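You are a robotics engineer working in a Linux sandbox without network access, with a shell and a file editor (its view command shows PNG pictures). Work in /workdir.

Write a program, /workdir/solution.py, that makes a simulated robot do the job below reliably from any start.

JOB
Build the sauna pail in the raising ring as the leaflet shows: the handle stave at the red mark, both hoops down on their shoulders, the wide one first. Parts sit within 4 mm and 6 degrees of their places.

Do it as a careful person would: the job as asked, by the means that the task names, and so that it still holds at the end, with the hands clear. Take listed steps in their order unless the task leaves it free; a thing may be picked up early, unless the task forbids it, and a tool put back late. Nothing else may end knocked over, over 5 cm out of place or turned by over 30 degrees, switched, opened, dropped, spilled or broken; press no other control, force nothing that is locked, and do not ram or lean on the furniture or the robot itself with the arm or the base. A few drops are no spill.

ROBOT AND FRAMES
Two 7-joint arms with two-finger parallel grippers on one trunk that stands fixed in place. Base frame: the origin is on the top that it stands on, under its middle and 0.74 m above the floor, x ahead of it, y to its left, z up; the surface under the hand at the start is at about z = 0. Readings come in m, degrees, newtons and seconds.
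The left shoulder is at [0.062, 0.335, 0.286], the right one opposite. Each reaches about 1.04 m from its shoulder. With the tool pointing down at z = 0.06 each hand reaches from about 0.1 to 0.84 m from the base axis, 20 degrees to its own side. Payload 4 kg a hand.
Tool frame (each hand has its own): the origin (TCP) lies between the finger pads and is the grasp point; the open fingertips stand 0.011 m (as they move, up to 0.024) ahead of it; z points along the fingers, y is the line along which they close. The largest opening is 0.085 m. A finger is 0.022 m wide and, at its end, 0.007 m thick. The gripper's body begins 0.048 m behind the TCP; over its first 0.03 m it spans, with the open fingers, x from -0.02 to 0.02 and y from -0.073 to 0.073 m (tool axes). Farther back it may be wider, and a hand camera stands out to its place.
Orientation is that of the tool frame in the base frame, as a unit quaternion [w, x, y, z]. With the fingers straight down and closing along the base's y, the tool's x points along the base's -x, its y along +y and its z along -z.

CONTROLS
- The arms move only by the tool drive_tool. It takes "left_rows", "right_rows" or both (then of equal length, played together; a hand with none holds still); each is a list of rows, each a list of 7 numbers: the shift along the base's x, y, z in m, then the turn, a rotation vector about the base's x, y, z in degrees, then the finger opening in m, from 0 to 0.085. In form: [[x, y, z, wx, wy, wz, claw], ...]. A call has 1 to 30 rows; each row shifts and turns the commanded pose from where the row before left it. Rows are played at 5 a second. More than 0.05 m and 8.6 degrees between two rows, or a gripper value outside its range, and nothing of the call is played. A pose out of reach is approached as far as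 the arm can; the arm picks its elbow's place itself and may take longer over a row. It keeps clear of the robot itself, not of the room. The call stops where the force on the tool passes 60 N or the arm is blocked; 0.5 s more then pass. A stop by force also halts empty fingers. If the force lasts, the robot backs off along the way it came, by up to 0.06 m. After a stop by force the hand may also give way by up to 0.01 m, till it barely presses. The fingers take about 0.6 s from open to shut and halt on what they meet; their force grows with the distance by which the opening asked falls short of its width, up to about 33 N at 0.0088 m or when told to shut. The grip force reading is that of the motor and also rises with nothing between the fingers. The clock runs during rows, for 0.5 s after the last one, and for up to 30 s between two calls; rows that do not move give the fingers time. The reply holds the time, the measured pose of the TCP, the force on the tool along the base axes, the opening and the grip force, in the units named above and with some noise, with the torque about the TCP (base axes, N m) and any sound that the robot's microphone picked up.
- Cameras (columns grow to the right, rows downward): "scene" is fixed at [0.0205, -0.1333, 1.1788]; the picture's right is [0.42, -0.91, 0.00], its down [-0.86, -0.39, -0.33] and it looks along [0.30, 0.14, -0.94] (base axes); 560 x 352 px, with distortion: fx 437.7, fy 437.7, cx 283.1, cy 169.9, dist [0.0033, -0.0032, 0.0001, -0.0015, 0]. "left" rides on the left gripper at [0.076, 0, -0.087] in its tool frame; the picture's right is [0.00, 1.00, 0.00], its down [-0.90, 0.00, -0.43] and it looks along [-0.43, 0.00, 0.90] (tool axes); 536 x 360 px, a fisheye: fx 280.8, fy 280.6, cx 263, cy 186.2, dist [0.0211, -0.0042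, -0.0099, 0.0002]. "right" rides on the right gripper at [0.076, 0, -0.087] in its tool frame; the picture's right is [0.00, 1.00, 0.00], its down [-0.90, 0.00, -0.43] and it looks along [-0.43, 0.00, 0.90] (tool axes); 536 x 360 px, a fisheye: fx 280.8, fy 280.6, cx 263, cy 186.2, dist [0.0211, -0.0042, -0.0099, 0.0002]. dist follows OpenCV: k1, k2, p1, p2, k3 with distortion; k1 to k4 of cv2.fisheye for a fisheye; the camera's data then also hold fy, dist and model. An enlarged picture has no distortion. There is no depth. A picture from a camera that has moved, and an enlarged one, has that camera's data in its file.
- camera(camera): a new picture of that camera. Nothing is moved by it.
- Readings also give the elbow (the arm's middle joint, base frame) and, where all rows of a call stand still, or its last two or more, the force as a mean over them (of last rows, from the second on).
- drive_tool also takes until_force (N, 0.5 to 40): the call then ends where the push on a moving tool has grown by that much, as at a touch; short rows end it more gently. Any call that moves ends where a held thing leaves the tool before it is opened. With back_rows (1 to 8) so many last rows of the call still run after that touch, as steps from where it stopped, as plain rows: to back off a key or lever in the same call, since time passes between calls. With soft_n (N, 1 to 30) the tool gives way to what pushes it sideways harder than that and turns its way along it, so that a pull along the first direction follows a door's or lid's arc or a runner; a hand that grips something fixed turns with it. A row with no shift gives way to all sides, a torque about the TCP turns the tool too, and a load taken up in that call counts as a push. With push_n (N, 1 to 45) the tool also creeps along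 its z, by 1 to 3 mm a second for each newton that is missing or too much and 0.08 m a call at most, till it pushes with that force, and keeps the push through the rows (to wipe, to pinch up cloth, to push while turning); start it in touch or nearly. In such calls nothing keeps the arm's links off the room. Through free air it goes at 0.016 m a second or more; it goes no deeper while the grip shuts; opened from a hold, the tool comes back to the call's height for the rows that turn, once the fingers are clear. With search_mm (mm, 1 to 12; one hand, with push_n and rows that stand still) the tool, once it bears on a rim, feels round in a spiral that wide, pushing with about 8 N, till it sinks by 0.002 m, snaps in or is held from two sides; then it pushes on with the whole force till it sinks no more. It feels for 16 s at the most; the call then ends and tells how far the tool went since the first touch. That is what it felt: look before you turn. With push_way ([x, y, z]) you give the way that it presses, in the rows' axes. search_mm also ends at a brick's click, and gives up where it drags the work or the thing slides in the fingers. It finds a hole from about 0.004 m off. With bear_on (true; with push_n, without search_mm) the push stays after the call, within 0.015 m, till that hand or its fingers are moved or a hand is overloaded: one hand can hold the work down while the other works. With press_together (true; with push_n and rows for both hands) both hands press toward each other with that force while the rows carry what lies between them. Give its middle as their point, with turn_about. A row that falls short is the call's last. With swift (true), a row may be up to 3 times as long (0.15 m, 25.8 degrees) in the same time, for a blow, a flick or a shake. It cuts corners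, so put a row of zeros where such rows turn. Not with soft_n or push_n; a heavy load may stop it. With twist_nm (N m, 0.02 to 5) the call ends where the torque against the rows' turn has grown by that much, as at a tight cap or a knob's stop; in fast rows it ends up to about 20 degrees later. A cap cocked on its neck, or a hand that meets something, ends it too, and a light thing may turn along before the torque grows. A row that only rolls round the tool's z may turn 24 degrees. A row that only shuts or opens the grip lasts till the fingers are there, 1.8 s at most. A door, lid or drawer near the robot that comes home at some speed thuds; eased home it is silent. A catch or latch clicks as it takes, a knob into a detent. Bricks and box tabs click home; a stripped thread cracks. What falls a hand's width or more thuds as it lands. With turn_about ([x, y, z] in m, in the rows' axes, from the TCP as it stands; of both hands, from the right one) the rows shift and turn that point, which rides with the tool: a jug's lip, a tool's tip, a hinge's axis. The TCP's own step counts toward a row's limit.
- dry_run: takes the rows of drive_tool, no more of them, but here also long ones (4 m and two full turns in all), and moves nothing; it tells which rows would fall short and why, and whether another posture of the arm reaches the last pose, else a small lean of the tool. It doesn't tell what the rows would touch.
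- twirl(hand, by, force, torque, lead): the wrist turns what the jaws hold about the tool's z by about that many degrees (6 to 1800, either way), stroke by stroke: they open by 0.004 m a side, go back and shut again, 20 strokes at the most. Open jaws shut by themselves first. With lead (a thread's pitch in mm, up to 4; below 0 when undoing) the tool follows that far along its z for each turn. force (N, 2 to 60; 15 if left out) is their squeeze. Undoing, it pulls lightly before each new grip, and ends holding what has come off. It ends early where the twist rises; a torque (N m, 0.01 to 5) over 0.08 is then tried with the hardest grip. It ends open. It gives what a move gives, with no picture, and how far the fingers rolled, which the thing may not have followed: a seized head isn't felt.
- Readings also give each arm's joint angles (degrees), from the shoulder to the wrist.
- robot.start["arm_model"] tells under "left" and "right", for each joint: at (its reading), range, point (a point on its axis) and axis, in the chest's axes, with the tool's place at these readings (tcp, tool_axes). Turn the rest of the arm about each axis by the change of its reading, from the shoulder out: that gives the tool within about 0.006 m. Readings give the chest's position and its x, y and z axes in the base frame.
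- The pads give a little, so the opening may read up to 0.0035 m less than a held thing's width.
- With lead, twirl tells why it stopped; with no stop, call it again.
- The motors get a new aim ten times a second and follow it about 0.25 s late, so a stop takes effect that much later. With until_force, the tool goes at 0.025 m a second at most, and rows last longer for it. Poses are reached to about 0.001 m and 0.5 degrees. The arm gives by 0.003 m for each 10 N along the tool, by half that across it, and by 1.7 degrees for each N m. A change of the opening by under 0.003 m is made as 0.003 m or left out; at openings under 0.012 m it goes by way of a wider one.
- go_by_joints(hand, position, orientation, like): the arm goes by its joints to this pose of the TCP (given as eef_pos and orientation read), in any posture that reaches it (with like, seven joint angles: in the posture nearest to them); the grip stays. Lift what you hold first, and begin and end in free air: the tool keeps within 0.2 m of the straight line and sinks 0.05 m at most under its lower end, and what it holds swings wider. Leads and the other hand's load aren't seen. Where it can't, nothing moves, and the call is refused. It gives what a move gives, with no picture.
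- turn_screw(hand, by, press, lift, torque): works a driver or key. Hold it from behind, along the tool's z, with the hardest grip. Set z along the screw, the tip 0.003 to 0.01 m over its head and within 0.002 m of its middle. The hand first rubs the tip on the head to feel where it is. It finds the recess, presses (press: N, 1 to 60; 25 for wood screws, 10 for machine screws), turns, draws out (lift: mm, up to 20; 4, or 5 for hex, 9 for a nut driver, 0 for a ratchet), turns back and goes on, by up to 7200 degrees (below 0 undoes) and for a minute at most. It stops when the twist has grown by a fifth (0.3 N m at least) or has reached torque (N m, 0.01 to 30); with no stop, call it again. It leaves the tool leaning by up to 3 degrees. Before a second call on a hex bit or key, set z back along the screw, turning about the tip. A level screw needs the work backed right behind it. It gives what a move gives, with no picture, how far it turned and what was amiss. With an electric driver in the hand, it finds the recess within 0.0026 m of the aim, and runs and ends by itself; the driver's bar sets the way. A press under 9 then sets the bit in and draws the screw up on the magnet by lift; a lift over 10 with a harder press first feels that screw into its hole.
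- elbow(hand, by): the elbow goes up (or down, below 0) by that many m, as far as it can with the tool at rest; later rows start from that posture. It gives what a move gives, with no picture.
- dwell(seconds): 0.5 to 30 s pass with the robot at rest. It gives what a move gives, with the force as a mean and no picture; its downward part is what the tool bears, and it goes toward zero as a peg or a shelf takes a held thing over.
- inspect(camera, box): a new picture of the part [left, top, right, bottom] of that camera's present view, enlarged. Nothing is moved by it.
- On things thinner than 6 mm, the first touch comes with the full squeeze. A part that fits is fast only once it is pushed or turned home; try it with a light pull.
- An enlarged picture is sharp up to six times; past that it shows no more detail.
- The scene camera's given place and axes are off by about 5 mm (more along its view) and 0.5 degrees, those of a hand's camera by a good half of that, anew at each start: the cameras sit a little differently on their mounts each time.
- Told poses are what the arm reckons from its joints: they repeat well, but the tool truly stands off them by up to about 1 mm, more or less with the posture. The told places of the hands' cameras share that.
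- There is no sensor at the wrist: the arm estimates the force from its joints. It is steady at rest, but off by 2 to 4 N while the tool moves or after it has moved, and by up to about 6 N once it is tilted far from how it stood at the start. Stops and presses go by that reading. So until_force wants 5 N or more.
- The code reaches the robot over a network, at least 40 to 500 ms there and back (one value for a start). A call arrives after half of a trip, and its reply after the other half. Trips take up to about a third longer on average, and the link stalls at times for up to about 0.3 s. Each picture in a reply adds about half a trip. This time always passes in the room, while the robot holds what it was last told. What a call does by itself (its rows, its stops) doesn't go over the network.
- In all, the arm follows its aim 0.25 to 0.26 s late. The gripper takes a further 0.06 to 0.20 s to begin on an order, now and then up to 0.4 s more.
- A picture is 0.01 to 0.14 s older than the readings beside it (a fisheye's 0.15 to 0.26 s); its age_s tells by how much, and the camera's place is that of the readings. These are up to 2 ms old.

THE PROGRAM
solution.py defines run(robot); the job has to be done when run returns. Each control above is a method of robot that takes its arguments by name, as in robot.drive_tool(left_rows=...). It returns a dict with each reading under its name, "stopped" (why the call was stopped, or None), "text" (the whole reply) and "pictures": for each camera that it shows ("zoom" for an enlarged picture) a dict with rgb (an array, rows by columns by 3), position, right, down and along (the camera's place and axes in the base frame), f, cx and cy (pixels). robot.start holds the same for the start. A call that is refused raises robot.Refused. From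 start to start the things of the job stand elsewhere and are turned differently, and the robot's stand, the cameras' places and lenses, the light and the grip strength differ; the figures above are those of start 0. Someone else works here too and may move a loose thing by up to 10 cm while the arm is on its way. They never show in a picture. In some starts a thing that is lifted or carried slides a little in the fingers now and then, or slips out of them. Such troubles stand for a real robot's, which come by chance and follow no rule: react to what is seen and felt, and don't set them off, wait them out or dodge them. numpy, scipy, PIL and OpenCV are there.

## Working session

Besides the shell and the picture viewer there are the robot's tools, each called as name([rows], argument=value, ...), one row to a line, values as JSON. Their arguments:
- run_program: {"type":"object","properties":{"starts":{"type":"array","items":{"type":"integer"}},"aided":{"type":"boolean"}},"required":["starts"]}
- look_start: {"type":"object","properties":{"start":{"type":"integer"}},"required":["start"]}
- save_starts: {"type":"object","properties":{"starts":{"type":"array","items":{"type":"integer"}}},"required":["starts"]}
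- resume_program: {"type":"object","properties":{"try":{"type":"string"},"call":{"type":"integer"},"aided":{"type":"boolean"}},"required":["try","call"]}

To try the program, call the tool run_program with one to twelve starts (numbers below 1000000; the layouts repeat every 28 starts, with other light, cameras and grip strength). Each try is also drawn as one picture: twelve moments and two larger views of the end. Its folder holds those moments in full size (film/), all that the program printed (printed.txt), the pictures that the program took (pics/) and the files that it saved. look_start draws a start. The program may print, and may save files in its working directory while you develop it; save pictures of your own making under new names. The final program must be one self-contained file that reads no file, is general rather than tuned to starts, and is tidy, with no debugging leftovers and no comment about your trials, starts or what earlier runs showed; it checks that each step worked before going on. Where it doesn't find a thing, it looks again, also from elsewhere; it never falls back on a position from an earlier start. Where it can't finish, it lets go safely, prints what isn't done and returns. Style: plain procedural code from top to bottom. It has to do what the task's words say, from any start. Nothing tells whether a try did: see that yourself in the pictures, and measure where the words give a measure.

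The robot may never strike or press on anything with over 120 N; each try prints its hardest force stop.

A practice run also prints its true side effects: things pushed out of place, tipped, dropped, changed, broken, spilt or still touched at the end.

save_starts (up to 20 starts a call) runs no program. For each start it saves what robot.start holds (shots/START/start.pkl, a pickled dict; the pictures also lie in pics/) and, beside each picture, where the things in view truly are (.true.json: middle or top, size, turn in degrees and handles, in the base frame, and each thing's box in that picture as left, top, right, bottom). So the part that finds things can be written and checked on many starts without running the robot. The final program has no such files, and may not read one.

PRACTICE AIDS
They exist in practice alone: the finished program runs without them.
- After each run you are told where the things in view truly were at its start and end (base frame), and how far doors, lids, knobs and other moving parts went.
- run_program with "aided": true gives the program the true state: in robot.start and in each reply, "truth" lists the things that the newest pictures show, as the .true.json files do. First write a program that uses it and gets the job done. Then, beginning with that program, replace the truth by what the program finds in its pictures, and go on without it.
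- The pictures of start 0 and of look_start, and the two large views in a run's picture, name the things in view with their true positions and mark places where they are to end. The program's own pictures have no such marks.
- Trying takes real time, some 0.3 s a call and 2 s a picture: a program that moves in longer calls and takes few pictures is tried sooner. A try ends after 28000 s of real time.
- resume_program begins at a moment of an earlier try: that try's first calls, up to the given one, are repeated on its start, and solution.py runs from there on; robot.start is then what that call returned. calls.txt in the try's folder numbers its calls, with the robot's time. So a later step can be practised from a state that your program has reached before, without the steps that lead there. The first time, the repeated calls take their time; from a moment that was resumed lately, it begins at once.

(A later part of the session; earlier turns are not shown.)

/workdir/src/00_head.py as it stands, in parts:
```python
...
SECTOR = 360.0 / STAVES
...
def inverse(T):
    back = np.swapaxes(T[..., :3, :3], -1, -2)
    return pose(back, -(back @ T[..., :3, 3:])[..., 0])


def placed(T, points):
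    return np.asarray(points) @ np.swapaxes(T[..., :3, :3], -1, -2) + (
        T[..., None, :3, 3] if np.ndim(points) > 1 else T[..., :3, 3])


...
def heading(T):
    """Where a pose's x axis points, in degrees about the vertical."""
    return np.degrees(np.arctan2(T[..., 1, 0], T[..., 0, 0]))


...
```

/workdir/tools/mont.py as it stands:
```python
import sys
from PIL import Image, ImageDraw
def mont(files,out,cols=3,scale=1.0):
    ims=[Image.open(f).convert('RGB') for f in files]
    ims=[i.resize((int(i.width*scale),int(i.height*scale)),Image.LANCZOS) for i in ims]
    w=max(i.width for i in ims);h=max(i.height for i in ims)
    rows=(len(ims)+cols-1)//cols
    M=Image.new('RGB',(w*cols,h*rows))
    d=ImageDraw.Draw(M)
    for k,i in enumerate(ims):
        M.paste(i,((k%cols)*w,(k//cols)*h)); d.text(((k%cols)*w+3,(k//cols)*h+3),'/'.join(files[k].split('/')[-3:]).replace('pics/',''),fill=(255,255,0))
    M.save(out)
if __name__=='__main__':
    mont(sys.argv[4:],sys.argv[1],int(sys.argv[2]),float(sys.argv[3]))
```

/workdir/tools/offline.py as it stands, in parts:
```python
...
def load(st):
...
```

```bash
cd /workdir && cat src/80_hoops* src/90_run* tools/dev.py tools/traces.py tools/mk.sh tools/replay.py tools/sub.py tools/f.sh tools/offline.py; ls runs tmp data
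```

```text
# ---------------------------------------------------------------- putting the hoops on

def wall_holds(shape):
    """Holds that pinch a hoop's wall from above."""
    radius, _, half_height = shape.corners.max(0)
    angle, flip = combinations(np.arange(0, 360, 15), [90, -90])
    return (turn("z", angle) @ shift(radius - 0.0013, 0, half_height - 0.008) @ turn("x", 180) @ turn("z", flip)
            @ shift(z=-finger_reach(0.002)))


def take_hoop(hoop):
    """Measures a hoop from close by and lifts it by its wall; returns the hand that holds it."""
    hand = HANDS[int(hoop.pose[1, 3] < 0)]
    park(OTHER[hand])
    hiders = not_staves() + boxes_of(S.loose)
    pics = close_views(hand, hoop.pose[:3, 3], placed(hoop.pose, hoop.shape.balls[:, :3]), hiders)
    hoop.pose, share = fit(pics, hoop.shape, [hoop.pose], hiders)
    log("hoop share", share)
    if share < 0.3:
        raise Setback("a hoop is not where it was seen")
    holds = wall_holds(hoop.shape)
    for hand in (hand, OTHER[hand]):
        plan = plan_take(hoop, hand, holds, np.full(len(holds), PINCH_OPENING), np.zeros(len(holds)), 0.003)
        if plan:
            take(hoop, plan, pics)
            check_grip(hand, [snap(hand, held_middle(hand), 0.1)])
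            return hand
    raise Setback("a hoop cannot be taken as it lies")


def way_over(hoop, angles):
    """Tool poses (n, 3, 4, 4) with the hoop over the handle, over the staves, and round their tops."""
    tips = placed(inverse(hoop.grip), [0, 0, finger_reach(0.002)])[2]
    return (S.ring @ turn("z", angles)[:, None] @ shift(z=PAIL_TOP + np.array([0.1, 0.022, 0.002 - tips]))
            @ inverse(hoop.grip))


def slip_over(hand):
    """Lowers the held hoop over the handle and the staves' tops, and lets it slide down them."""
    hoop, angles = S.held[hand], np.arange(0.0, 360.0, 15.0)
    tools = way_over(hoop, angles)
    handle = boxes_of([stave for stave in S.seated if stave.slot == 0])
    gaps = tool_gaps(tools[:, 2], np.full(len(tools), PINCH_OPENING), handle + S.leaflet)
    park(OTHER[hand])
    best = choose(hand, tools, 100 * np.maximum(0, 0.04 - gaps), hand_balls(PINCH_OPENING), clutter(),
                  standing_arm(OTHER[hand]), 0.1)
    if best is None:
        raise Setback("the hand finds no way to lower the hoop")
    travel(hand, best[1][0])
    check_grip(hand, watch(hand))
    for goal in way_over(hoop, angles[best[:1],])[0]:
        feel_to(hand, goal, 7)
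    let_go(hand, 0.016)
    drive(hand, shift(z=0.07) @ S.tool[hand])


def add_hoop():
    hoop = S.hoops[S.hoops_on]
    if hoop.pose is None:
        raise Setback("the next hoop is not to be seen")
    hand = take_hoop(hoop)
    slip_over(hand)
    hoop.pose = S.ring @ shift(z=GROOVE_FLOOR + SHOULDERS[S.hoops_on] + hoop.shape.corners[:, 2].max())
    S.hoops_on += 1
    for side in HANDS:
        snap(side, hoop.pose[:3, 3], 0.12)
# ---------------------------------------------------------------- the job

def begin(robot):
    S.robot, S.random = robot, np.random.default_rng(0)
    S.arms = {hand: arm_model(hand) for hand in HANDS}
    S.zeros = {hand: np.zeros(7) for hand in HANDS}
    S.mount_error = {hand: np.eye(4) for hand in HANDS}
    S.claw, S.held = dict.fromkeys(HANDS, OPEN), dict.fromkeys(HANDS)
    S.tool, S.joints, S.width, S.force, S.parked, S.racks = {}, {}, {}, {}, {}, {}
    note(robot.start)
    S.mount = {hand: inverse(pose(np.transpose(robot.start["arm_model"][hand]["tool_axes"]), robot.start[hand + "_eef_pos"]))
               @ camera_pose(robot.start["pictures"][hand]) for hand in HANDS}
    S.plain, S.handle = stave_shape(False), stave_shape(True)
    S.hoops = [SimpleNamespace(shape=hoop_shape(*size), pose=None) for size in ((0.0772, 0.022), (0.0721, 0.014))]
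    S.loose, S.seated, S.leaflet = [], [], []
    S.hoops_on = S.surveys = S.setbacks = 0


def free_hands():
    """Gets both hands up and empty, setting down what they hold."""
    for hand in HANDS:
        if S.held[hand] is None and S.width[hand] < 0.02:
            set_fingers(hand, PINCH_OPENING)
        rise(hand)
    for hand in HANDS:
        if S.held[hand] is not None:
            if S.width[hand] < 0.003 and S.held[hand].shape in (S.plain, S.handle):
                S.held[hand] = None
            else:
                put_down(hand)


def run(robot):
    begin(robot)
    find_ring()
    survey()
    build()


def build():
    while S.hoops_on < 2 and S.setbacks < 5:
        try:
            add_hoop() if next_slot() is None else add_stave()
        except Setback as setback:
            print("Setback:", setback)
            S.setbacks += 1
            free_hands()
            survey()




# ================================================================ development wrapper
import pickle, os, traceback, copy
D = SimpleNamespace(calls=[], n=0, depth=0, out=None, truth={}, offline=False, start=None)
RESUME = None
np.set_printoptions(precision=4, suppress=True, linewidth=200)

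def log(*a):
    line = "[%4d %6.1f] " % (D.n, getattr(S, "reply", {}).get("clock", 0)) + "  " * D.depth + " ".join(str(x) for x in a)
    D.out.write(line + "\n"); D.out.flush()

def slim(reply):
    r = dict(reply)
    if r.get("pictures"):
        r["pictures"] = {k: {a: b for a, b in v.items() if a != "rgb"} for k, v in r["pictures"].items()}
    return r

class Spy:
    def __init__(self, robot, start):
        self.robot, self.start, self.Refused = robot, start, robot.Refused
    def __getattr__(self, name):
        def call(**kw):
            try:
                reply = getattr(self.robot, name)(**kw)
            except self.Refused as e:
                D.n += 1; D.calls.append((name, kw, str(e))); log("REFUSED", name, e); raise
            D.n += 1
            D.calls.append((name, kw, slim(reply)))
            if reply.get("truth"): D.truth = reply["truth"]
            if name == "drive_tool":
                for h in HANDS:
                    if h + "_rows" in kw:
                        s = np.array(kw[h + "_rows"])
                        log("drive", h[0], (s[:, :3].sum(0) * 1000).round(1), s[:, 3:6].sum(0).round(1), "claw", s[-1, 6], {k: v for k, v in kw.items() if "rows" not in k or k == "back_rows"} or "",
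                            "F", reply[h + "_contact_force"], "w", reply[h + "_grip_width"], reply["stopped"] or "")
            elif reply.get("stopped"): log(name, "STOPPED", reply["stopped"])
            text = reply.get("text", "")
            for word in ("thud", "click", "crack", "sound", "heard"):
                if word in text: log("SOUND", [l for l in text.split("\n") if word in l]); break
            return reply
        return call

def true_off(T, shape):
    if not D.truth: return ""
    c = placed(T, [0, 0, 0.036 if shape is S.handle else 0])
    t = min(D.truth, key=lambda t: np.linalg.norm(t["centre"] - c))
    return "truth %s %s tilt %s (mine %.0f)" % (t["name"], ((t["centre"] - c) * 1000).round(0), t.get("tilt"), np.degrees(np.arccos(T[2, 2])))

def brief(x):
    if isinstance(x, SimpleNamespace):
        if hasattr(x, "rgb"): return "pic"
        if hasattr(x, "shape") and getattr(x, "pose", None) is not None:
            return "<%s %s z%.2f>" % ("handle" if x.shape is S.handle else "stave" if x.shape is S.plain else "part", x.pose[:3, 3].round(3), x.pose[2, 2])
        if hasattr(x, "hold"): return "<plan %s open %.3f cost %.1f %s>" % (x.hand, x.opening, x.cost, "direct" if getattr(x, "direct", 0) else "")
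        return "ns"
    if isinstance(x, (list, tuple)): return "[" + ",".join(brief(y) for y in x[:4]) + "]"
    if isinstance(x, np.ndarray): return "array" if x.size > 7 else str(x)
    if isinstance(x, (float, np.floating)): return "%.4f" % x
    return str(x)[:40]

def traced(name, after=None, quiet=False):
    inner = globals().get(name)
    if inner is None: return
    def outer(*a, **k):
        if not quiet: log(name, *map(brief, a))
        D.depth += 1; t0 = time.process_time()
        try:
            r = inner(*a, **k)
        except Setback as e:
            if not getattr(e, "told", 0): e.told = 1; log("!!SETBACK in", name, e)
            raise
        finally:
            D.depth -= 1
        if after: log(name, "->", after(r, *a), "(%.1fs)" % (time.process_time() - t0))
        return r
    globals()[name] = outer

def checkpoint():
    if not D.offline:
        state = {k: v for k, v in vars(S).items() if k not in ("robot", "ring_pics")}
        pickle.dump((state, D.start), open("ck_%d.pkl" % D.n, "wb")); pickle.dump(D.calls, open("calls.pkl", "wb"))
    log("CHECKPOINT seated", len(S.seated), "hoops", S.hoops_on)

def world(*a):
    return "\n" + "\n".join("      %s %.2f %s" % (brief(p), getattr(p, "share", 0), true_off(p.pose, p.shape)) for p in S.loose + S.hoops[S.hoops_on:] + list(S.racks.values()) if p.pose is not None)

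exec(open("/workdir/tools/traces.py").read()) if os.path.exists("/workdir/tools/traces.py") else print("no traces")
_run = run

def run(robot):
    D.out = open(os.devnull if D.offline else "log.txt", "w") if D.out is None else D.out
    D.truth = robot.start.get("truth")
    try:
        if RESUME:
            state, D.start = pickle.load(open(RESUME, "rb")); vars(S).update(state)
            D.n = int(RESUME.split("_")[-1][:-4]); S.robot = Spy(robot, D.start); D.calls.append(("resume", RESUME, slim(robot.start)))
            note(robot.start); resumed()
        else:
            D.start = slim(robot.start); D.start["pictures"] = {k: dict(v, rgb=np.zeros(v["rgb"].shape[:2] + (0,))) for k, v in robot.start["pictures"].items()}
            D.calls.append(("start", None, D.start)); _run(Spy(robot, robot.start))
    except Enough:
        pass
    except Exception:
        log(traceback.format_exc()); print(traceback.format_exc()[-600:])
        if D.offline: raise
    finally:
        if not D.offline: pickle.dump(D.calls, open("calls.pkl", "wb"))
    print("seated", len(S.seated), "hoops", S.hoops_on, "setbacks", S.setbacks, "clock", S.reply["clock"], "calls", D.n)
LIMIT = 12
class Enough(BaseException): pass
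for _n in "take drag take_hoop slip_over hand_over seat put_down free_hands watch let_go find_ring".split(): traced(_n)
traced("survey", world)
traced("calibrate", lambda r, *a: "%.2f mm %s" % (r * 1000, S.ring[:2, 3]))
traced("study", lambda r, hand, s: brief(s) + " %.2f " % s.share + true_off(s.pose, s.shape))
traced("next_stave", lambda r: brief(r), True)
traced("plan_handover", lambda r, *a: r is not None, True)
traced("fit", lambda r, pics, shape, *a: "%.2f %s" % (r[1], true_off(r[0], shape)), True) if 0 else None
traced("check_grip", lambda r, hand, *a: "%.1f mm %.1f deg " % (r[0] * 1000, r[1]) + true_off(S.tool[hand] @ S.held[hand].grip, S.held[hand].shape))
traced("stands", lambda r, s, *a: "%s %s" % (r, true_off(s.pose, s.shape)))
traced("snap", lambda r, hand, *a: hand, True)
_add_stave = add_stave
def add_stave():
    checkpoint()
    if len(S.seated) >= LIMIT: raise Enough()
    _add_stave()
def resumed():
    build()
_add_hoop = add_hoop
def add_hoop():
    checkpoint(); _add_hoop()
#!/bin/bash
# mk.sh [dev [resume-checkpoint]] : builds solution.py
cd /workdir
python3 - "$@" <<'PY'
import glob,sys
src="\n\n\n".join(open(f).read().strip("\n") for f in sorted(glob.glob('src/*.py')))+"\n"
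if len(sys.argv)>1:
    dev=open('tools/dev.py').read()
    line=[l for l in dev.split("\n") if l.startswith('exec(open("/workdir/tools/traces.py")')][0]
    dev=dev.replace(line,open('tools/traces.py').read())
    if len(sys.argv)>2: dev=dev.replace("RESUME = None","RESUME = %r"%("/workdir/"+sys.argv[2]))
    src+=dev
open('solution.py','w').write(src); compile(src,'s','exec'); print(len(src.split("\n")),"lines")
PY
# exec this, then replay('runs/xxx', own=True/False)
import sys,os,pickle,glob,cv2,time as _time
os.chdir('/workdir')
class Done(BaseException): pass
class Replay:
    class Refused(Exception): pass
    def __init__(self,folder,skip=0):
        self.folder=folder; self.calls=pickle.load(open(folder+'/calls.pkl','rb')); self.start=self.calls[0][2]; self.k=1
        self.n=int(self.calls[0][1].split('_')[-1][:-4]) if self.calls[0][0]=='resume' else 0
        self.files=sorted(glob.glob(folder+'/pics/*_zoom.png'),key=lambda f:int(f.split('/')[-1].split('_')[0]))[-sum(x[0]=='inspect' for x in self.calls):]
        self.n0=self.n; old=int(folder.split('/')[1][:3])<10
        while self.n<skip:
            c=self.calls[self.k]; self.k+=1
            if not isinstance(c[2],str): self.start=c[2] if c[0]!='inspect' else self.start
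            self.n+=not(old and isinstance(c[2],str))
    def __getattr__(self,name):
        def call(**kw):
            if self.k>=len(self.calls): raise Done('end of log')
            n,k,r=self.calls[self.k]; self.k+=1
            if n!=name: raise Done('diverged at %d: %s vs %s'%(self.n,name,n))
            if isinstance(r,str): raise self.Refused(r)
            self.n+=1
            if name in('inspect','camera'):
                r=dict(r,pictures={c:dict(v,rgb=cv2.imread(self.files[sum(x[0]=='inspect' for x in self.calls[:self.k])-1])[...,::-1]) for c,v in r['pictures'].items()})
            return r
        return call
def replay(folder,call=None,own=False):
    g=globals()
    if own: exec(compile(open(folder+'/solution.py').read(),folder+'/solution.py','exec'),g)
    else:
        for f in sorted(glob.glob('src/*.py'))+['tools/dev.py']: exec(compile(open(f).read(),f,'exec'),g)
    D.offline=True; D.out=sys.stdout; g['time']=SimpleNamespace(sleep=lambda s:None,process_time=_time.process_time,time=_time.time)
    R=Replay(folder,call or 0)
    g['RESUME']='%s/ck_%d.pkl'%(folder,call) if call else R.calls[0][1] if R.calls[0][0]=='resume' else None
    if 'patch' in g: patch()
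    try: run(R)
    except Done as e: print('DONE',e)
import re
def sub(f,a,b):
    f='/workdir/src/'+f if '/' not in f else f
    s=open(f).read(); assert s.count(a)>=1,(f,a); open(f,'w').write(s.replace(a,b))
def redef(f,name,new):
    """replace top-level function `name` (or append if absent); new='' deletes"""
    f='/workdir/src/'+f; s=open(f).read()
    m=re.search(r'^def %s\(.*?(?=^def |^# ---|^[A-Z_]+ = |\Z)'%name,s,re.S|re.M)
    new=new.strip('\n')+'\n\n\n' if new else ''
    s=s[:m.start()]+new+s[m.end():] if m else s.rstrip('\n')+'\n\n\n'+new
    open(f,'w').write(s)
f () 
{ 
    awk -v a=$2 -v b=$3 '/^\[/{n=substr($0,2,4)+0} n>=a&&n<=b' runs/$1/log.txt | grep -v "snap ->" | cut -c1-${4:-165}
}
import pickle,glob,sys,os
os.chdir('/workdir')
for f in sorted(glob.glob('src/*.py')): exec(compile(open(f).read(),f,'exec'))
np.set_printoptions(precision=4,suppress=True,linewidth=170)
def load(st):
    D=pickle.load(open(f'data/{st}.pkl','rb'))
    S.robot=SimpleNamespace(start=D['start']); S.mount_error={h:np.eye(4) for h in HANDS}; S.random=np.random.default_rng(0)
    S.zeros={h:np.zeros(7) for h in HANDS}; S.tool={};S.joints={};S.width={};S.force={}
    S.arms={h:arm_model(h) for h in HANDS}; note(D['start'])
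    c=f'data/{st}.cal'; dv=lambda l:develop(l['hand'],l['raw'],l['joints'][l['hand']],l['balls'])
    if os.path.exists(c): S.ring,S.mount_error,S.zeros=pickle.load(open(c,'rb'))
    else:
        pics=[dv(l) for l in D['log'] if l['tag'] in('ring','survey')]; t0=time.time()
        S.ring=spot_ring(pics[0]); print('cal',st,round(calibrate(pics)*1000,2),S.ring[:2,3],heading(S.ring).round(2),round(time.time()-t0,1)); pickle.dump((S.ring,S.mount_error,S.zeros),open(c,'wb'))
    P={}
    for l in D['log']: P.setdefault(l['tag'],[]).append(dv(l))
    return P,D['truth']
def show(pic,mask=True):
    im=np.clip(pic.rgb*170,0,255).astype(np.uint8)
    if mask: im[pic.robot<9]=(im[pic.robot<9]*[0.6,0.6,1]+[0,0,0]).astype(np.uint8)
    return np.ascontiguousarray(im)
def grid(ims,cols,out='tmp/a.png',scale=1):
    h=max(i.shape[0] for i in ims);w=max(i.shape[1] for i in ims)
    ims=[np.pad(i if i.ndim==3 else np.dstack([i]*3),((0,h-i.shape[0]),(0,w-i.shape[1]),(0,0))) for i in ims]
    while len(ims)%cols: ims.append(ims[0]*0)
    M=np.vstack([np.hstack(ims[i:i+cols]) for i in range(0,len(ims),cols)])
    if scale!=1: M=cv2.resize(M,None,fx=scale,fy=scale,interpolation=cv2.INTER_AREA)
    cv2.imwrite(out,M[...,::-1])
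STARTS=[0,1,2,4,5,7,9,10,12,13]
def overlay(pic,items,scale=1,hiders=()):
    im=show(pic,False)
    if scale!=1: im=cv2.resize(im,None,fx=scale,fy=scale,interpolation=cv2.INTER_CUBIC)
    for shape,T in items:
        e,o=shown_edges(pic,shape,T,hiders)
        for uv,oo in zip((project(pic,placed(T,e[:,0]))+0.5)*scale-0.5,o):
            cv2.circle(im,tuple(np.round(uv).astype(int)),1 if scale>1 else 0,(0,0,255) if oo else (255,0,0),-1)
    return im
def crop(im,pic,point,half,scale=1):
    c=(project(pic,np.asarray(point))*scale).astype(int); im=np.pad(im,((half,half),(half,half),(0,0)))
    c=np.clip(c,0,im.shape[0]-2*half)
    return im[c[1]:c[1]+2*half,c[0]:c[0]+2*half]
def log(*a): pass
data:
0.cal
0.pkl
0.world
1.cal
1.pkl
1.world
10.cal
10.pkl
10.world
12.cal
12.pkl
12.world
13.cal
13.pkl
13.world
2.cal
2.pkl
2.world
4.cal
4.pkl
4.world
5.cal
5.pkl
5.world
7.cal
7.pkl
7.world
9.cal
9.pkl
9.world

runs:
002_start1
003_start0
004_start0
005_start0
006_start0
007_start1
007_start10
007_start12
007_start13
007_start2
007_start4
007_start5
007_start7
007_start9
008_start0
008_start9
009_start0
009_start2
009_start5
009_start9

tmp:
a.png
b.png
drv_collect.py
handles.pkl
log004.pkl
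o0
o1
p0.txt
p1.txt
r1.py
r2.py
ring004.pkl
ringfit.py
stavefit.py
t_handle.py
t_kin.py
t_plan.py
t_ref.py
t_seat.py
t_tips.py
v1.py
v10.py
v11.py
v12.py
v2.py
v3.py
v4.py
v5.py
v6.py
v7.py
v8.py
v9.py
```

```bash
cd /workdir && ls runs/009_start0 runs/009_start0/film | head -70; cat tmp/r1.py; cat tmp/t_plan.py; . tools/f.sh; f 009_start0 215 275
```

```text
runs/009_start0:
calls.pkl
calls.txt
ck_122.pkl
ck_154.pkl
ck_180.pkl
ck_212.pkl
ck_251.pkl
ck_256.pkl
ck_275.pkl
ck_280.pkl
ck_320.pkl
ck_359.pkl
ck_36.pkl
ck_396.pkl
ck_424.pkl
ck_465.pkl
ck_506.pkl
ck_547.pkl
ck_576.pkl
ck_80.pkl
film
film.png
log.txt
pics
printed.txt
solution.py

runs/009_start0/film:
00_0s.png
01_33s.png
02_98s.png
03_168s.png
04_272s.png
05_381s.png
06_582s.png
07_811s.png
08_1009s.png
09_1178s.png
10_1454s.png
11_1671s.png
exec(open('tools/replay.py').read())
IMS=[]
def overlay(pic,items,scale=1,hiders=()):
    im=np.ascontiguousarray(np.clip(pic.rgb*170,0,255).astype(np.uint8))
    for k,(shape,T) in enumerate(items):
        e,o=shown_edges(pic,shape,T,hiders)
        for uv in project(pic,placed(T,e[:,0])): cv2.circle(im,tuple(np.round(uv).astype(int)),1,[(0,0,255),(255,0,0),(0,255,0)][k],-1)
    return im
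def grid(ims,cols,out='tmp/a.png',scale=1):
    h=max(i.shape[0] for i in ims);w=max(i.shape[1] for i in ims)
    ims=[np.pad(i if i.ndim==3 else np.dstack([i]*3),((0,h-i.shape[0]),(0,w-i.shape[1]),(0,0))) for i in ims]
    while len(ims)%cols: ims.append(ims[0]*0)
    M=np.vstack([np.hstack(ims[i:i+cols]) for i in range(0,len(ims),cols)])
    cv2.imwrite(out,cv2.resize(M,None,fx=scale,fy=scale,interpolation=cv2.INTER_AREA)[...,::-1])
def patch():
    g=globals(); old=g['check_grip']; D.out=open('/dev/null','w')
    def check_grip(hand,pics,turned=False):
        part=S.held[hand]; E=S.tool[hand]@part.grip
        r=old(hand,pics,turned); T=S.tool[hand]@part.grip
        print(D.n,len(pics),r,align(pics,part.shape,E,(0.0015,0.001))[1],align(pics,part.shape,T,(0.0015,0.001))[1])
        IMS.append(overlay(pics[0],[(part.shape,E),(part.shape,T)])); raise Done('x')
    g['check_grip']=check_grip
if __name__=='__main__':
  for r,c in (('009_start0',122),('009_start0',180),('009_start2',79),('009_start9',185),('009_start9',125),('009_start9',155)):
    replay('runs/'+r,c,True)
  grid(IMS,3,scale=0.8)
exec(open('tools/offline.py').read())
def setup(st):
    P,truth=load(st); keep=dict(ring=S.ring,zeros=S.zeros,mount_error=S.mount_error)
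    begin(S.robot); vars(S).update(keep)
    c=f'data/{st}.world'
    for h in HANDS:
        poses=shift(0.36,0.5*SIDE[h],0.45)@turn("z",np.arange(0.0,360.0,30.0))@turn("y",180)
        S.parked[h]=choose(h,poses[:,None],np.zeros(12),hand_balls(OPEN),[],mast_balls())[1][0]; S.joints[h]=S.parked[h]
    if os.path.exists(c):
        W=pickle.load(open(c,'rb')); vars(S).update(W)
    else:
        it=iter(P['survey']); g=globals(); old=g['look'],g['park']; g['look']=lambda *a:next(it); g['park']=lambda h:None; S.surveys=1
        survey(); g['look'],g['park']=old
        pickle.dump({k:getattr(S,k) for k in 'loose hoops racks leaflet plain handle'.split()},open(c,'wb'))
    return P,truth
if __name__=='__main__' and len(sys.argv)>1:
  for st in STARTS[int(sys.argv[1])::2]:
    P,truth=setup(st); C=np.array([t['centre'] for t in truth[:11]])
    print(st,len(S.loose),[None if h.pose is None else (h.pose[:2,3]-truth[11+k]['centre'][:2]).round(3) for k,h in enumerate(S.hoops)])
    for it in range(14):
        if len(S.seated)==11 or not S.loose: break
        t0=time.time()
        try: stave,plan=next_stave()
        except Setback as e: print('  ',e,[s.pose[:3,3].round(2) for s in S.loose]); break
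        if plan is None:
            pl=[plan_drag(stave,h) for h in HANDS]; print('   DRAG',stave.pose[:3,3].round(3),[p and (p.way.round(3),round(p.cost,1)) for p in pl],'%.1f'%(time.time()-t0))
            if not any(pl): break
            stave.pose=shift(*(pl[0] or pl[1]).way)@stave.pose; continue
        t1=time.time(); k=np.linalg.norm(C-stave.pose[:3,3],axis=1).argmin(); h=plan.hand; T=stave.pose@plan.hold
        gap=tool_gaps(T[None],np.array([plan.opening]),clutter(stave))[0]
        S.loose=[s for s in S.loose if s is not stave]; stave.grip=inverse(plan.hold); S.held[h]=stave; S.width[h]=0.04; S.joints[h]=plan.posture
        ok=(stave.shape is S.handle)==(not S.seated) and not in_the_way(len(S.seated))
        ho=ok and (plan.direct or plan_handover(h,OTHER[h]) is not None)
        print('   slot',len(S.seated),'#%d'%k,h[0],'direct' if plan.direct else 's=%.3f'%placed(plan.hold,[0,0,0.02])[2],'tilt %.0f gap %.1f cost %.1f'%(np.degrees(np.arccos(-T[2,2])),min(gap,0.02)*1000,plan.cost),'OK' if ho else 'ASIDE' if not ok else 'NO HANDOVER','%.1f+%.1fs'%(t1-t0,time.time()-t1))
        S.held[h]=None; S.joints[h]=S.parked[h]
        if ho or ok: stave.slot=next_slot(); stave.pose=way_in(stave.slot)[3]; S.seated.append(stave)
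[ 216  635.3] study -> <stave [ 0.333 -0.208  0.034] z0.05> 0.77 truth pail stave [-1.  0.  1.] tilt 83 (mine 87) (2.5s)
[ 216  635.3] take <stave [ 0.333 -0.208  0.034] z0.05> <plan right open 0.059 cost 0.8 > [pic,pic]
[ 218  648.9]   drive r [0. 0. 0.] [0. 0. 0.] claw 0.059  F [0.3, -1.0, -0.1] w 0.0597 
[ 220  650.5]   drive r [  0.3  -0.1 -91.4] [ 0.2  0.1 -0.2] claw 0.059 {'until_force': 15} F [-0.2, -1.1, 0.4] w 0.0597 
[ 221  655.8]   drive r [ -0.1   1.7 -35. ] [-0.2 -0.2  0.4] claw 0.059 {'until_force': 15} F [2.1, -2.3, -0.9] w 0.0597 
[ 222  658.2]   drive r [0. 0. 0.] [0. 0. 0.] claw 0.0  F [2.2, -2.5, -0.8] w 0.0408 
[ 223  660.1]   drive r [ 0.  0. 35.] [0. 0. 0.] claw 0.0 {'until_force': 25} F [0.1, -1.5, -0.3] w 0.0408 
[ 224  662.4]   drive r [ 0.   0.  89.1] [0. 0. 0.] claw 0.0  F [1.0, -1.9, -0.5] w 0.0408 
[ 225  664.2] check_grip right [pic]
[ 225  664.2] check_grip -> 2.3 mm 1.4 deg truth pail stave [-1.  1. -0.] tilt 83 (mine 86) (0.0s)
[ 225  664.2] hand_over right
[ 225  664.2]   plan_handover -> True (0.4s)
[ 228  671.2]   drive l [0. 0. 0.] [0. 0. 0.] claw 0.036  F [0.4, 1.1, 0.2] w 0.0365 
[ 231  679.1]   check_grip right [pic,pic] True
[ 231  679.1]   check_grip -> 0.8 mm 0.4 deg truth pail stave [-3.  1.  1.] tilt 47 (mine 51) (0.1s)
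[ 232  679.1]   drive l [-12.3 -27.1 -26.8] [-0.5  0.1  0. ] claw 0.036 {'until_force': 15} F [4.3, 3.1, 0.7] w 0.0365 
[ 233  683.2]   drive l [-11.5 -28.6 -25. ] [0.1 0.2 0. ] claw 0.036 {'until_force': 10} F [5.7, 0.2, 0.0] w 0.0365 
[ 234  685.5]   drive l [0. 0. 0.] [0. 0. 0.] claw 0.0  F [5.2, 1.4, 1.3] w 0.0097 
[ 234  687.1]   let_go right 0.0608 0.0700
[ 235  687.1]     drive r [0. 0. 0.] [0. 0. 0.] claw 0.06080000000000001  F [0.9, -4.6, -0.8] w 0.0608 
[ 236  688.5]     drive r [  6.  -47.   51.5] [0. 0. 0.] claw 0.06080000000000001 {'until_force': 20} F [3.1, -3.1, -0.5] w 0.0608 
[ 236  692.1] seat left
[ 240  711.3]   watch left
[ 243  720.0]   check_grip left [pic,pic]
[ 243  720.0]   check_grip -> 2.7 mm 1.2 deg truth pail stave [-1.  0.  2.] tilt 0 (mine 3) (0.1s)
[ 244  720.0]   drive l [  -0.3  -16.9 -106. ] [0.7 0.1 0.8] claw 0.0 {'until_force': 10} F [0.1, 0.8, 1.2] w 0.0097 
[ 245  727.7]   drive l [  1.6 -14.4  -3.8] [ 0.3 -0.  -0.1] claw 0.0 {'until_force': 10} F [1.9, -0.5, -0.3] w 0.0097 
[ 246  729.3]   drive l [  0.2  -0.3 -32. ] [-0.2 -0.1  0.1] claw 0.0 {'until_force': 10} F [-0.4, 0.9, 5.0] w 0.0097 
[ 246  731.8]   let_go left 0.0260
[ 247  731.8]     drive l [0. 0. 0.] [0. 0. 0.] claw 0.026  F [-0.6, 1.2, 1.3] w 0.0265 
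[ 248  733.2]     drive l [ 0.3 -3.3 39.9] [0. 0. 0.] claw 0.026 {'until_force': 20} F [0.9, -0.8, -0.6] w 0.0265 
[ 249  735.8]   drive l [ 0.  0. 50.] [0. 0. 0.] claw 0.026  F [1.0, 1.9, -0.9] w 0.0265 
[ 251  737.1]   stands <stave [0.312 0.006 0.07 ] z1.00> [pic,pic]
[ 251  737.1]     stands 3 0.68 [ 1.4  0.1 -1.5 -0.2  0.4  1. ]
[ 251  737.1]   stands -> True truth pail stave [-2.  1.  1.] tilt 0 (mine 4) (0.0s)
[ 251  737.1] CHECKPOINT seated 4 hoops 0
[ 251  737.1] next_stave -> [<stave [0.336 0.244 0.068] z1.00>,<plan left open 0.026 cost 0.5 direct>] (0.7s)
[ 251  737.1] study left <stave [0.336 0.244 0.068] z1.00>
[ 256  756.5] study -> <stave [0.335 0.245 0.065] z0.99> 0.56 truth pail stave [-0.  1.  1.] tilt 6 (mine 9) (1.6s)
[ 256  756.5] CHECKPOINT seated 4 hoops 0
[ 256  756.5] next_stave -> [<stave [ 0.333 -0.239  0.023] z0.03>,<plan right open 0.060 cost 0.8 >] (2.3s)
[ 256  756.5] study right <stave [ 0.333 -0.239  0.023] z0.03>
[ 261  774.6]   !!SETBACK in study a stave is not where it was seen
[ 261  774.6] free_hands
[ 261  774.6] survey
[ 275  814.6] survey -> 
      <stave [0.335 0.24  0.064] z1.00> 0.41 truth pail stave [-0.  6.  2.] tilt 6 (mine 4)
      <stave [0.454 0.126 0.006] z-0.02> 0.65 truth pail stave [-1.  0.  1.] tilt 95 (mine 91)
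      <stave [0.335 0.302 0.056] z0.50> 0.75 truth pail stave [-1. -1.  1.] tilt 56 (mine 60)
      <stave [ 0.43  -0.219  0.008] z-0.00> 0.57 truth pail stave [-0.  0. -1.] tilt 95 (mine 90)
      <stave [ 0.38  -0.503  0.007] z-0.03> 0.62 truth pail stave [-0.  1.  0.] tilt 95 (mine 91)
      <stave [ 0.428 -0.384  0.019] z0.14> 0.75 truth pail stave [-1.  1.  0.] tilt 78 (mine 82)
      <stave [ 0.424 -0.349  0.006] z0.03> 0.51 truth pail stave [-1. -0.  1.] tilt 95 (mine 88)
      <part [0.517 0.271 0.011] z1.00> 0.00 truth wide hoop [-1. -1. -0.] tilt 0 (mine 0)
      <part [ 0.564 -0.424  0.007] z1.00> 0.00 truth narrow hoop [-1.  1.  0.] tilt 0 (mine 0)
      <part [ 0.338  0.231 -0.   ] z1.00> 0.00 truth pail stave [-3. 15. 66.] tilt 6 (mine 0)
      <part [ 0.336 -0.351 -0.   ] z1.00> 0.00 truth pail stave [87.  2.  7.] tilt 95 (mine 0) (11.0s)
[ 275  814.6] CHECKPOINT seated 4 hoops 0
[ 275  814.6] next_stave -> [<stave [0.335 0.24  0.064] z1.00>,<plan left open 0.026 cost 0.6 direct>] (0.7s)
[ 275  814.6] study left <stave [0.335 0.24  0.064] z1.00>
```

View /workdir/start0/pics/000_scene.png

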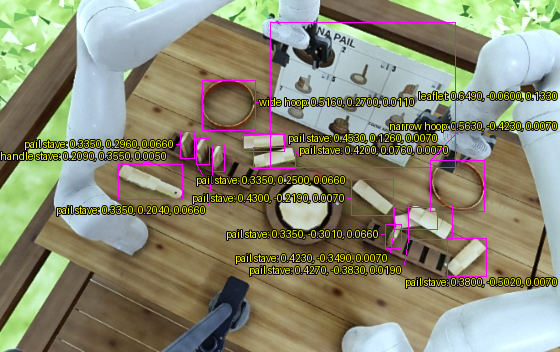

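```bash
cd /workdir && for r in 009_start0 009_start2 009_start5 009_start9; do echo == $r; grep -E "SETBACK|SOUND|REFUSED|left the tool" runs/$r/log.txt | cut -c1-170; done; . tools/f.sh; f 009_start2 478 503 | grep -v drive; f 009_start5 352 378
```

```text
== 009_start0
[  51  176.7]   REFUSED go_by_joints it found no way there; nothing moved
[ 137  393.4]   !!SETBACK in seat the stave cannot go in as it is held
[ 194  555.6]   !!SETBACK in seat the stave cannot go in as it is held
[ 261  774.6]   !!SETBACK in study a stave is not where it was seen
== 009_start2
[  94  283.7]   !!SETBACK in seat the stave cannot go in as it is held
[ 125  387.4]   !!SETBACK in seat the stave cannot go in as it is held
[ 158  493.9]   go_by_joints STOPPED stopped (right hand): the held thing left the tool; the commanded pose is now the measured one
[ 158  493.9]   SOUND ['heard: thud']
[ 158  497.4]   !!SETBACK in hand_over the right arm was stopped: stopped (right hand): the held thing left the tool; the commanded pose is now the measured one
[ 276  817.4]   REFUSED go_by_joints it found no way there; nothing moved
[ 319  917.3]   REFUSED go_by_joints it found no way there; nothing moved
[ 423 1191.4]   drive r [  0.    0.  115.5] [0. 0. 0.] claw 0.0  F [3.7, 2.7, -3.4] w 0.0 stopped in row 6 (right hand): the held thing left the tool; the commanded pose 
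[ 423 1193.4]   !!SETBACK in take the right hand was stopped while lifting
[ 467 1328.0]     REFUSED go_by_joints it found no way there; nothing moved
[ 468 1332.4]     REFUSED go_by_joints it found no way there; nothing moved
[ 489 1382.4]   !!SETBACK in study a stave is not where it was seen
== 009_start5
[ 160  444.5]   !!SETBACK in seat the stave does not go down into the groove
[ 340  939.4]   !!SETBACK in seat the stave does not stand in its place
[ 363 1014.5]   !!SETBACK in take a part was moved while the hand came for it
[ 393 1118.2]   REFUSED go_by_joints it found no way there; nothing moved
[ 503 1419.0]   !!SETBACK in seat the stave does not go down into the groove
[ 698 1926.3]   !!SETBACK in next_stave no stave for the next place is to be seen
== 009_start9
[ 110  313.4]   REFUSED go_by_joints it found no way there; nothing moved
[ 111  316.1]   REFUSED go_by_joints it found no way there; nothing moved
[ 213  541.4]   !!SETBACK in seat the stave cannot go in as it is held
[ 286  750.9]   !!SETBACK in seat the stave cannot go in as it is held
[ 317  869.2]   drive l [ 0.  0. 35.] [0. 0. 0.] claw 0.0 {'until_force': 25} F [-0.8, -1.1, -1.8] w 0.0216 stopped in row 8 (left hand): the held thing left the tool; th
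[ 317  871.4]   !!SETBACK in take the left hand met something on its way: stopped in row 8 (left hand): the held thing left the tool; the commanded pose is now the measur
[ 394 1081.8]   REFUSED go_by_joints it found no way there; nothing moved
[ 499 1362.8]   REFUSED go_by_joints it found no way there; nothing moved
[ 482 1361.7]   stands <stave [0.256 0.121 0.07 ] z1.00> [pic,pic]
[ 482 1361.7]     stands 6 0.54 [ 0.7  0.5 -0.9  0.4  0.7 -0.1]
[ 482 1361.7]   stands -> True truth pail stave [ 0. -1.  1.] tilt 0 (mine 4) (0.0s)
[ 482 1361.7] CHECKPOINT seated 7 hoops 0
[ 482 1361.7] next_stave -> [<stave [0.335 0.366 0.031] z-0.01>,<plan left open 0.060 cost 1.2 >] (2.2s)
[ 482 1361.7] study left <stave [0.335 0.366 0.031] z-0.01>
[ 489 1382.4]   !!SETBACK in study a stave is not where it was seen
[ 489 1382.4] free_hands
[ 489 1382.4] survey
[ 502 1417.4] survey -> 
      <stave [ 0.288 -0.227  0.026] z-0.38> 0.60 truth pail stave [-0. -0.  0.] tilt 117 (mine 112)
      <stave [ 0.14  -0.198  0.007] z-0.01> 0.53 truth pail stave [1. 0. 0.] tilt 95 (mine 91)
      <stave [ 0.262 -0.066  0.013] z0.09> 0.65 truth pail stave [1. 1. 0.] tilt 81 (mine 85)
      <stave [ 0.266 -0.004  0.006] z-0.02> 0.60 truth pail stave [0. 0. 1.] tilt 95 (mine 91)
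      <part [0.525 0.475 0.011] z1.00> 0.00 truth wide hoop [-0.  0. -0.] tilt 0 (mine 0)
      <part [ 0.513 -0.23   0.007] z1.00> 0.00 truth narrow hoop [2. 1. 0.] tilt 0 (mine 0)
      <part [ 0.336  0.43  -0.   ] z1.00> 0.00 truth wide hoop [189.  45.  11.] tilt 0 (mine 0)
      <part [ 0.336 -0.151 -0.   ] z1.00> 0.00 truth pail stave [-48. -76.  26.] tilt 117 (mine 0) (11.3s)
[ 356  986.1] survey -> 
      <stave [ 0.207 -0.092  0.069] z1.00> 0.51 truth pail stave [-2.  0.  1.] tilt 0 (mine 2)
      <stave [0.192 0.081 0.006] z-0.03> 0.54 truth pail stave [-1.  0.  1.] tilt 95 (mine 92)
      <stave [0.086 0.177 0.005] z-0.01> 0.75 truth pail stave [-1. -1.  1.] tilt 87 (mine 90)
      <stave [0.224 0.169 0.022] z0.29> 0.74 truth pail stave [-1. -1.  1.] tilt 69 (mine 73)
      <stave [ 0.379 -0.556  0.007] z-0.02> 0.59 truth pail stave [-1. -0.  0.] tilt 95 (mine 91)
      <stave [ 0.229 -0.435  0.007] z-0.01> 0.54 truth pail stave [-1.  0.  0.] tilt 95 (mine 91)
      <part [0.452 0.22  0.011] z1.00> 0.00 truth wide hoop [-1. -0. -0.] tilt 0 (mine 0)
      <part [ 0.437 -0.418  0.007] z1.00> 0.00 truth narrow hoop [1. 0. 0.] tilt 0 (mine 0)
      <part [ 0.287  0.181 -0.   ] z1.00> 0.00 truth pail stave [-64. -13.  23.] tilt 69 (mine 0)
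      <part [ 0.285 -0.4   -0.   ] z1.00> 0.00 truth pail stave [-57. -35.   7.] tilt 95 (mine 0) (9.6s)
[ 356  986.1] CHECKPOINT seated 5 hoops 0
[ 356  986.1] next_stave -> [<stave [ 0.207 -0.092  0.069] z1.00>,<plan right open 0.031 cost 10.1 >] (1.3s)
[ 356  986.1] study right <stave [ 0.207 -0.092  0.069] z1.00>
[ 360 1006.3] study -> <stave [ 0.207 -0.092  0.069] z1.00> 0.48 truth pail stave [-2.  0.  1.] tilt 0 (mine 2) (1.1s)
[ 360 1006.3] take <stave [ 0.207 -0.092  0.069] z1.00> <plan right open 0.033 cost 9.9 > [pic,pic]
[ 362 1013.3]   drive r [0. 0. 0.] [0. 0. 0.] claw 0.033  F [-1.9, -0.1, -1.4] w 0.0337 
[ 363 1014.5]   !!SETBACK in take a part was moved while the hand came for it
[ 363 1014.5] free_hands
[ 363 1014.5] survey
[ 378 1063.2] survey -> 
      <stave [ 0.206 -0.092  0.069] z1.00> 0.52 truth pail stave [-1. -0.  1.] tilt 0 (mine 4)
      <stave [0.192 0.081 0.007] z-0.03> 0.65 truth pail stave [-1.  0.  0.] tilt 95 (mine 91)
      <stave [0.086 0.177 0.006] z-0.01> 0.79 truth pail stave [-1. -1. -0.] tilt 87 (mine 91)
      <stave [0.224 0.169 0.023] z0.29> 0.78 truth pail stave [-1. -1. -0.] tilt 69 (mine 73)
      <stave [0.084 0.18  0.021] z-0.27> 0.41 truth pail stave [  1.  -4. -15.] tilt 87 (mine 106)
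      <stave [ 0.378 -0.556  0.01 ] z-0.05> 0.41 truth pail stave [-0.  0. -3.] tilt 95 (mine 93)
      <stave [ 0.229 -0.434  0.008] z-0.01> 0.60 truth pail stave [-1. -1. -1.] tilt 95 (mine 91)
      <part [0.451 0.22  0.011] z1.00> 0.00 truth wide hoop [ 0. -0.  0.] tilt 0 (mine 0)
      <part [ 0.438 -0.418  0.007] z1.00> 0.00 truth narrow hoop [0. 0. 0.] tilt 0 (mine 0)
      <part [ 0.287  0.181 -0.   ] z1.00> 0.00 truth pail stave [-64. -13.  23.] tilt 69 (mine 0)
      <part [ 0.285 -0.4   -0.   ] z1.00> 0.00 truth pail stave [-57. -35.   7.] tilt 95 (mine 0) (11.9s)
[ 378 1063.2] CHECKPOINT seated 5 hoops 0
[ 378 1063.2] next_stave -> [<stave [ 0.206 -0.092  0.069] z1.00>,<plan left open 0.056 cost 9.1 >] (1.6s)
[ 378 1063.2] study left <stave [ 0.206 -0.092  0.069] z1.00>
```

```bash
cd /workdir && . tools/f.sh; f 009_start0 576 620 200; cat > tmp/h1.py <<'E'
exec(open('tools/offline.py').read())
for r,a in (('009_start0',576),):
    C=pickle.load(open(f'runs/{r}/calls.pkl','rb')); C=[c for c in C if not isinstance(c[2],str)]
    st,_=pickle.load(open(f'runs/{r}/ck_{a}.pkl','rb')); ring=st['ring']; print(ring[:3,3],heading(ring))
    for n in range(a+12,len(C)):
        name,kw,rep=C[n]
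        t=[x for x in rep.get('truth') or [] if 'narrow' in x['name']]
        print(n,name,rep.get('right_eef_pos'),[( (np.array(x['centre'])-ring[:3,3]).round(4),x.get('tilt')) for x in t])
    for x in C[-1][2]['truth']:
        d=placed(inverse(ring),x['centre']); print(x['name'],'r %.1f a %.1f z %.1f'%(np.hypot(*d[:2])*1000,np.degrees(np.arctan2(d[1],d[0]))%360/SECTOR,d[2]*1000),x.get('tilt'),x.get('size'))
E
python3 tmp/h1.py
```

```text
[ 576 1599.7] CHECKPOINT seated 11 hoops 1
[ 576 1599.7] take_hoop <part [ 0.564 -0.424  0.007] z1.00>
[ 581 1620.8]   hoop share 0.716314749225886
[ 581 1620.8]   take <part [ 0.564 -0.424  0.006] z1.00> <plan right open 0.026 cost -1.6 > [pic,pic]
[ 583 1624.6]     drive r [0. 0. 0.] [0. 0. 0.] claw 0.026  F [2.5, -1.1, 0.5] w 0.0265 
[ 585 1626.2]     drive r [   0.4    0.6 -110.8] [ 0.  -0.2 -0. ] claw 0.026 {'until_force': 15} F [0.9, -1.5, 0.1] w 0.0265 
[ 586 1632.4]     drive r [  0.6  -0.1 -35.4] [-0.1  0.2 -0.1] claw 0.026 {'until_force': 15} F [0.8, -1.6, 0.8] w 0.0265 
[ 587 1634.8]     drive r [0. 0. 0.] [0. 0. 0.] claw 0.0  F [0.5, -2.0, 1.3] w 0.0035 
[ 588 1636.3]     drive r [ 0.  0. 35.] [0. 0. 0.] claw 0.0 {'until_force': 25} F [1.5, -1.1, -1.4] w 0.0035 
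[ 589 1638.5]     drive r [  0.    0.  116.3] [0. 0. 0.] claw 0.0  F [1.8, -1.5, -3.4] w 0.0035 
[ 590 1640.4]   check_grip right [pic]
[ 590 1640.4]   check_grip -> 2.1 mm 4.4 deg truth narrow hoop [ 0.  0. -0.] tilt 1 (mine 0) (0.1s)
[ 590 1640.4] slip_over right
[ 592 1648.4]   watch right
[ 595 1654.9]   check_grip right [pic,pic]
[ 595 1654.9]   check_grip -> 1.1 mm 0.5 deg truth narrow hoop [0. 1. 0.] tilt 1 (mine 0) (0.1s)
[ 596 1654.9]   drive r [-0.9 -0.5 -1. ] [ 0.4 -0.1 -0. ] claw 0.0 {'until_force': 7} F [1.2, -2.1, -2.1] w 0.0035 
[ 597 1657.5]   drive r [ -0.1   0.1 -77.6] [-0.1  0.2 -0. ] claw 0.0 {'until_force': 7} F [2.0, -2.3, 0.3] w 0.0035 
[ 598 1661.6]   drive r [  0.4   0.6 -17.7] [ 0.1  0.1 -0.2] claw 0.0 {'until_force': 7} F [3.7, -0.1, 2.6] w 0.0035 
[ 598 1663.3]   let_go right 0.0160
[ 599 1663.3]     drive r [0. 0. 0.] [0. 0. 0.] claw 0.016  F [2.3, -0.1, -1.2] w 0.0159 
[ 600 1665.2]     drive r [ 0.2 -0.7 40. ] [0. 0. 0.] claw 0.016 {'until_force': 20} F [1.9, -1.6, -2.0] w 0.0159 
[ 601 1667.6]   drive r [ 0.  0. 70.] [0. 0. 0.] claw 0.016  F [2.2, -0.6, -2.8] w 0.0159 
[ 0.321  -0.0602  0.    ] -0.032014387150167314
588 drive_tool [0.5124, -0.3736, 0.0652] [(array([ 0.244 , -0.3618,  0.042 ]), 1)]
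589 drive_tool [0.5122, -0.3739, 0.1813] [(array([ 0.244 , -0.3618,  0.158 ]), 1)]
590 inspect None [(array([ 0.244 , -0.3618,  0.157 ]), 1)]
591 go_by_joints [0.6103, -0.3091, 0.3872] [(array([ 0.336 , -0.3068,  0.376 ]), 25)]
592 go_by_joints [0.3092, -0.1298, 0.2508] [(array([0.001 , 0.0012, 0.228 ]), 0)]
593 go_by_joints [0.3092, -0.1296, 0.2508] [(array([0.001 , 0.0012, 0.228 ]), 0)]
594 inspect None [(array([0.001 , 0.0012, 0.228 ]), 0)]
595 inspect None [(array([0.001 , 0.0012, 0.228 ]), 1)]
596 drive_tool [0.3084, -0.1302, 0.2494] [(array([-0.    ,  0.0002,  0.227 ]), 0)]
597 drive_tool [0.3079, -0.1307, 0.1707] [(array([-0.001 ,  0.0002,  0.148 ]), 0)]
598 drive_tool [0.3099, -0.129, 0.1553] [(array([0.001 , 0.0022, 0.134 ]), 3)]
599 drive_tool [0.3098, -0.129, 0.1553] [(array([0.001 , 0.0022, 0.119 ]), 13)]
600 drive_tool [0.3086, -0.1304, 0.1944] [(array([0.001 , 0.0022, 0.119 ]), 13)]
601 drive_tool [0.3087, -0.1305, 0.2637] [(array([0.001 , 0.0022, 0.119 ]), 13)]
602 inspect None [(array([0.001 , 0.0022, 0.119 ]), 13)]
603 inspect None [(array([0.001 , 0.0022, 0.119 ]), 13)]
handle stave r 65.0 a 0.0 z 106.0 0 [0.021, 0.043, 0.187]
pail stave r 68.4 a 6.0 z 70.0 0 [0.019, 0.043, 0.115]
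pail stave r 68.6 a 7.0 z 70.0 1 [0.019, 0.043, 0.115]
pail stave r 67.8 a 2.0 z 70.0 0 [0.019, 0.043, 0.115]
pail stave r 68.8 a 5.0 z 70.0 0 [0.019, 0.043, 0.115]
pail stave r 66.6 a 1.0 z 70.0 0 [0.019, 0.043, 0.115]
pail stave r 68.2 a 4.0 z 70.0 0 [0.019, 0.043, 0.115]
pail stave r 68.1 a 3.0 z 70.0 0 [0.019, 0.043, 0.115]
pail stave r 66.2 a 10.0 z 70.0 0 [0.019, 0.043, 0.115]
pail stave r 66.5 a 9.0 z 70.0 0 [0.019, 0.043, 0.115]
pail stave r 66.7 a 8.0 z 70.0 0 [0.019, 0.043, 0.115]
wide hoop r 1.0 a 5.2 z 53.0 0 [0.157, 0.155, 0.022]
narrow hoop r 2.4 a 2.0 z 119.0 13 [0.147, 0.145, 0.014]
leaflet r 328.0 a 0.0 z 133.0 0 [0.42, 0.193, 0.265]
```

```bash
cd /workdir && ls runs/009_start0/pics | tail -8; ls runs/009_start9/pics | tail -8; python3 tools/mont.py tmp/a.png 3 0.6 $(ls runs/009_start0/pics/*zoom.png | tail -4) $(ls runs/009_start9/pics/*zoom.png | tail -2)
```

```text
656_zoom.json
656_zoom.png
657_zoom.json
657_zoom.png
664_zoom.json
664_zoom.png
665_zoom.json
665_zoom.png
718_zoom.json
718_zoom.png
719_zoom.json
719_zoom.png
727_zoom.json
727_zoom.png
728_zoom.json
728_zoom.png
```

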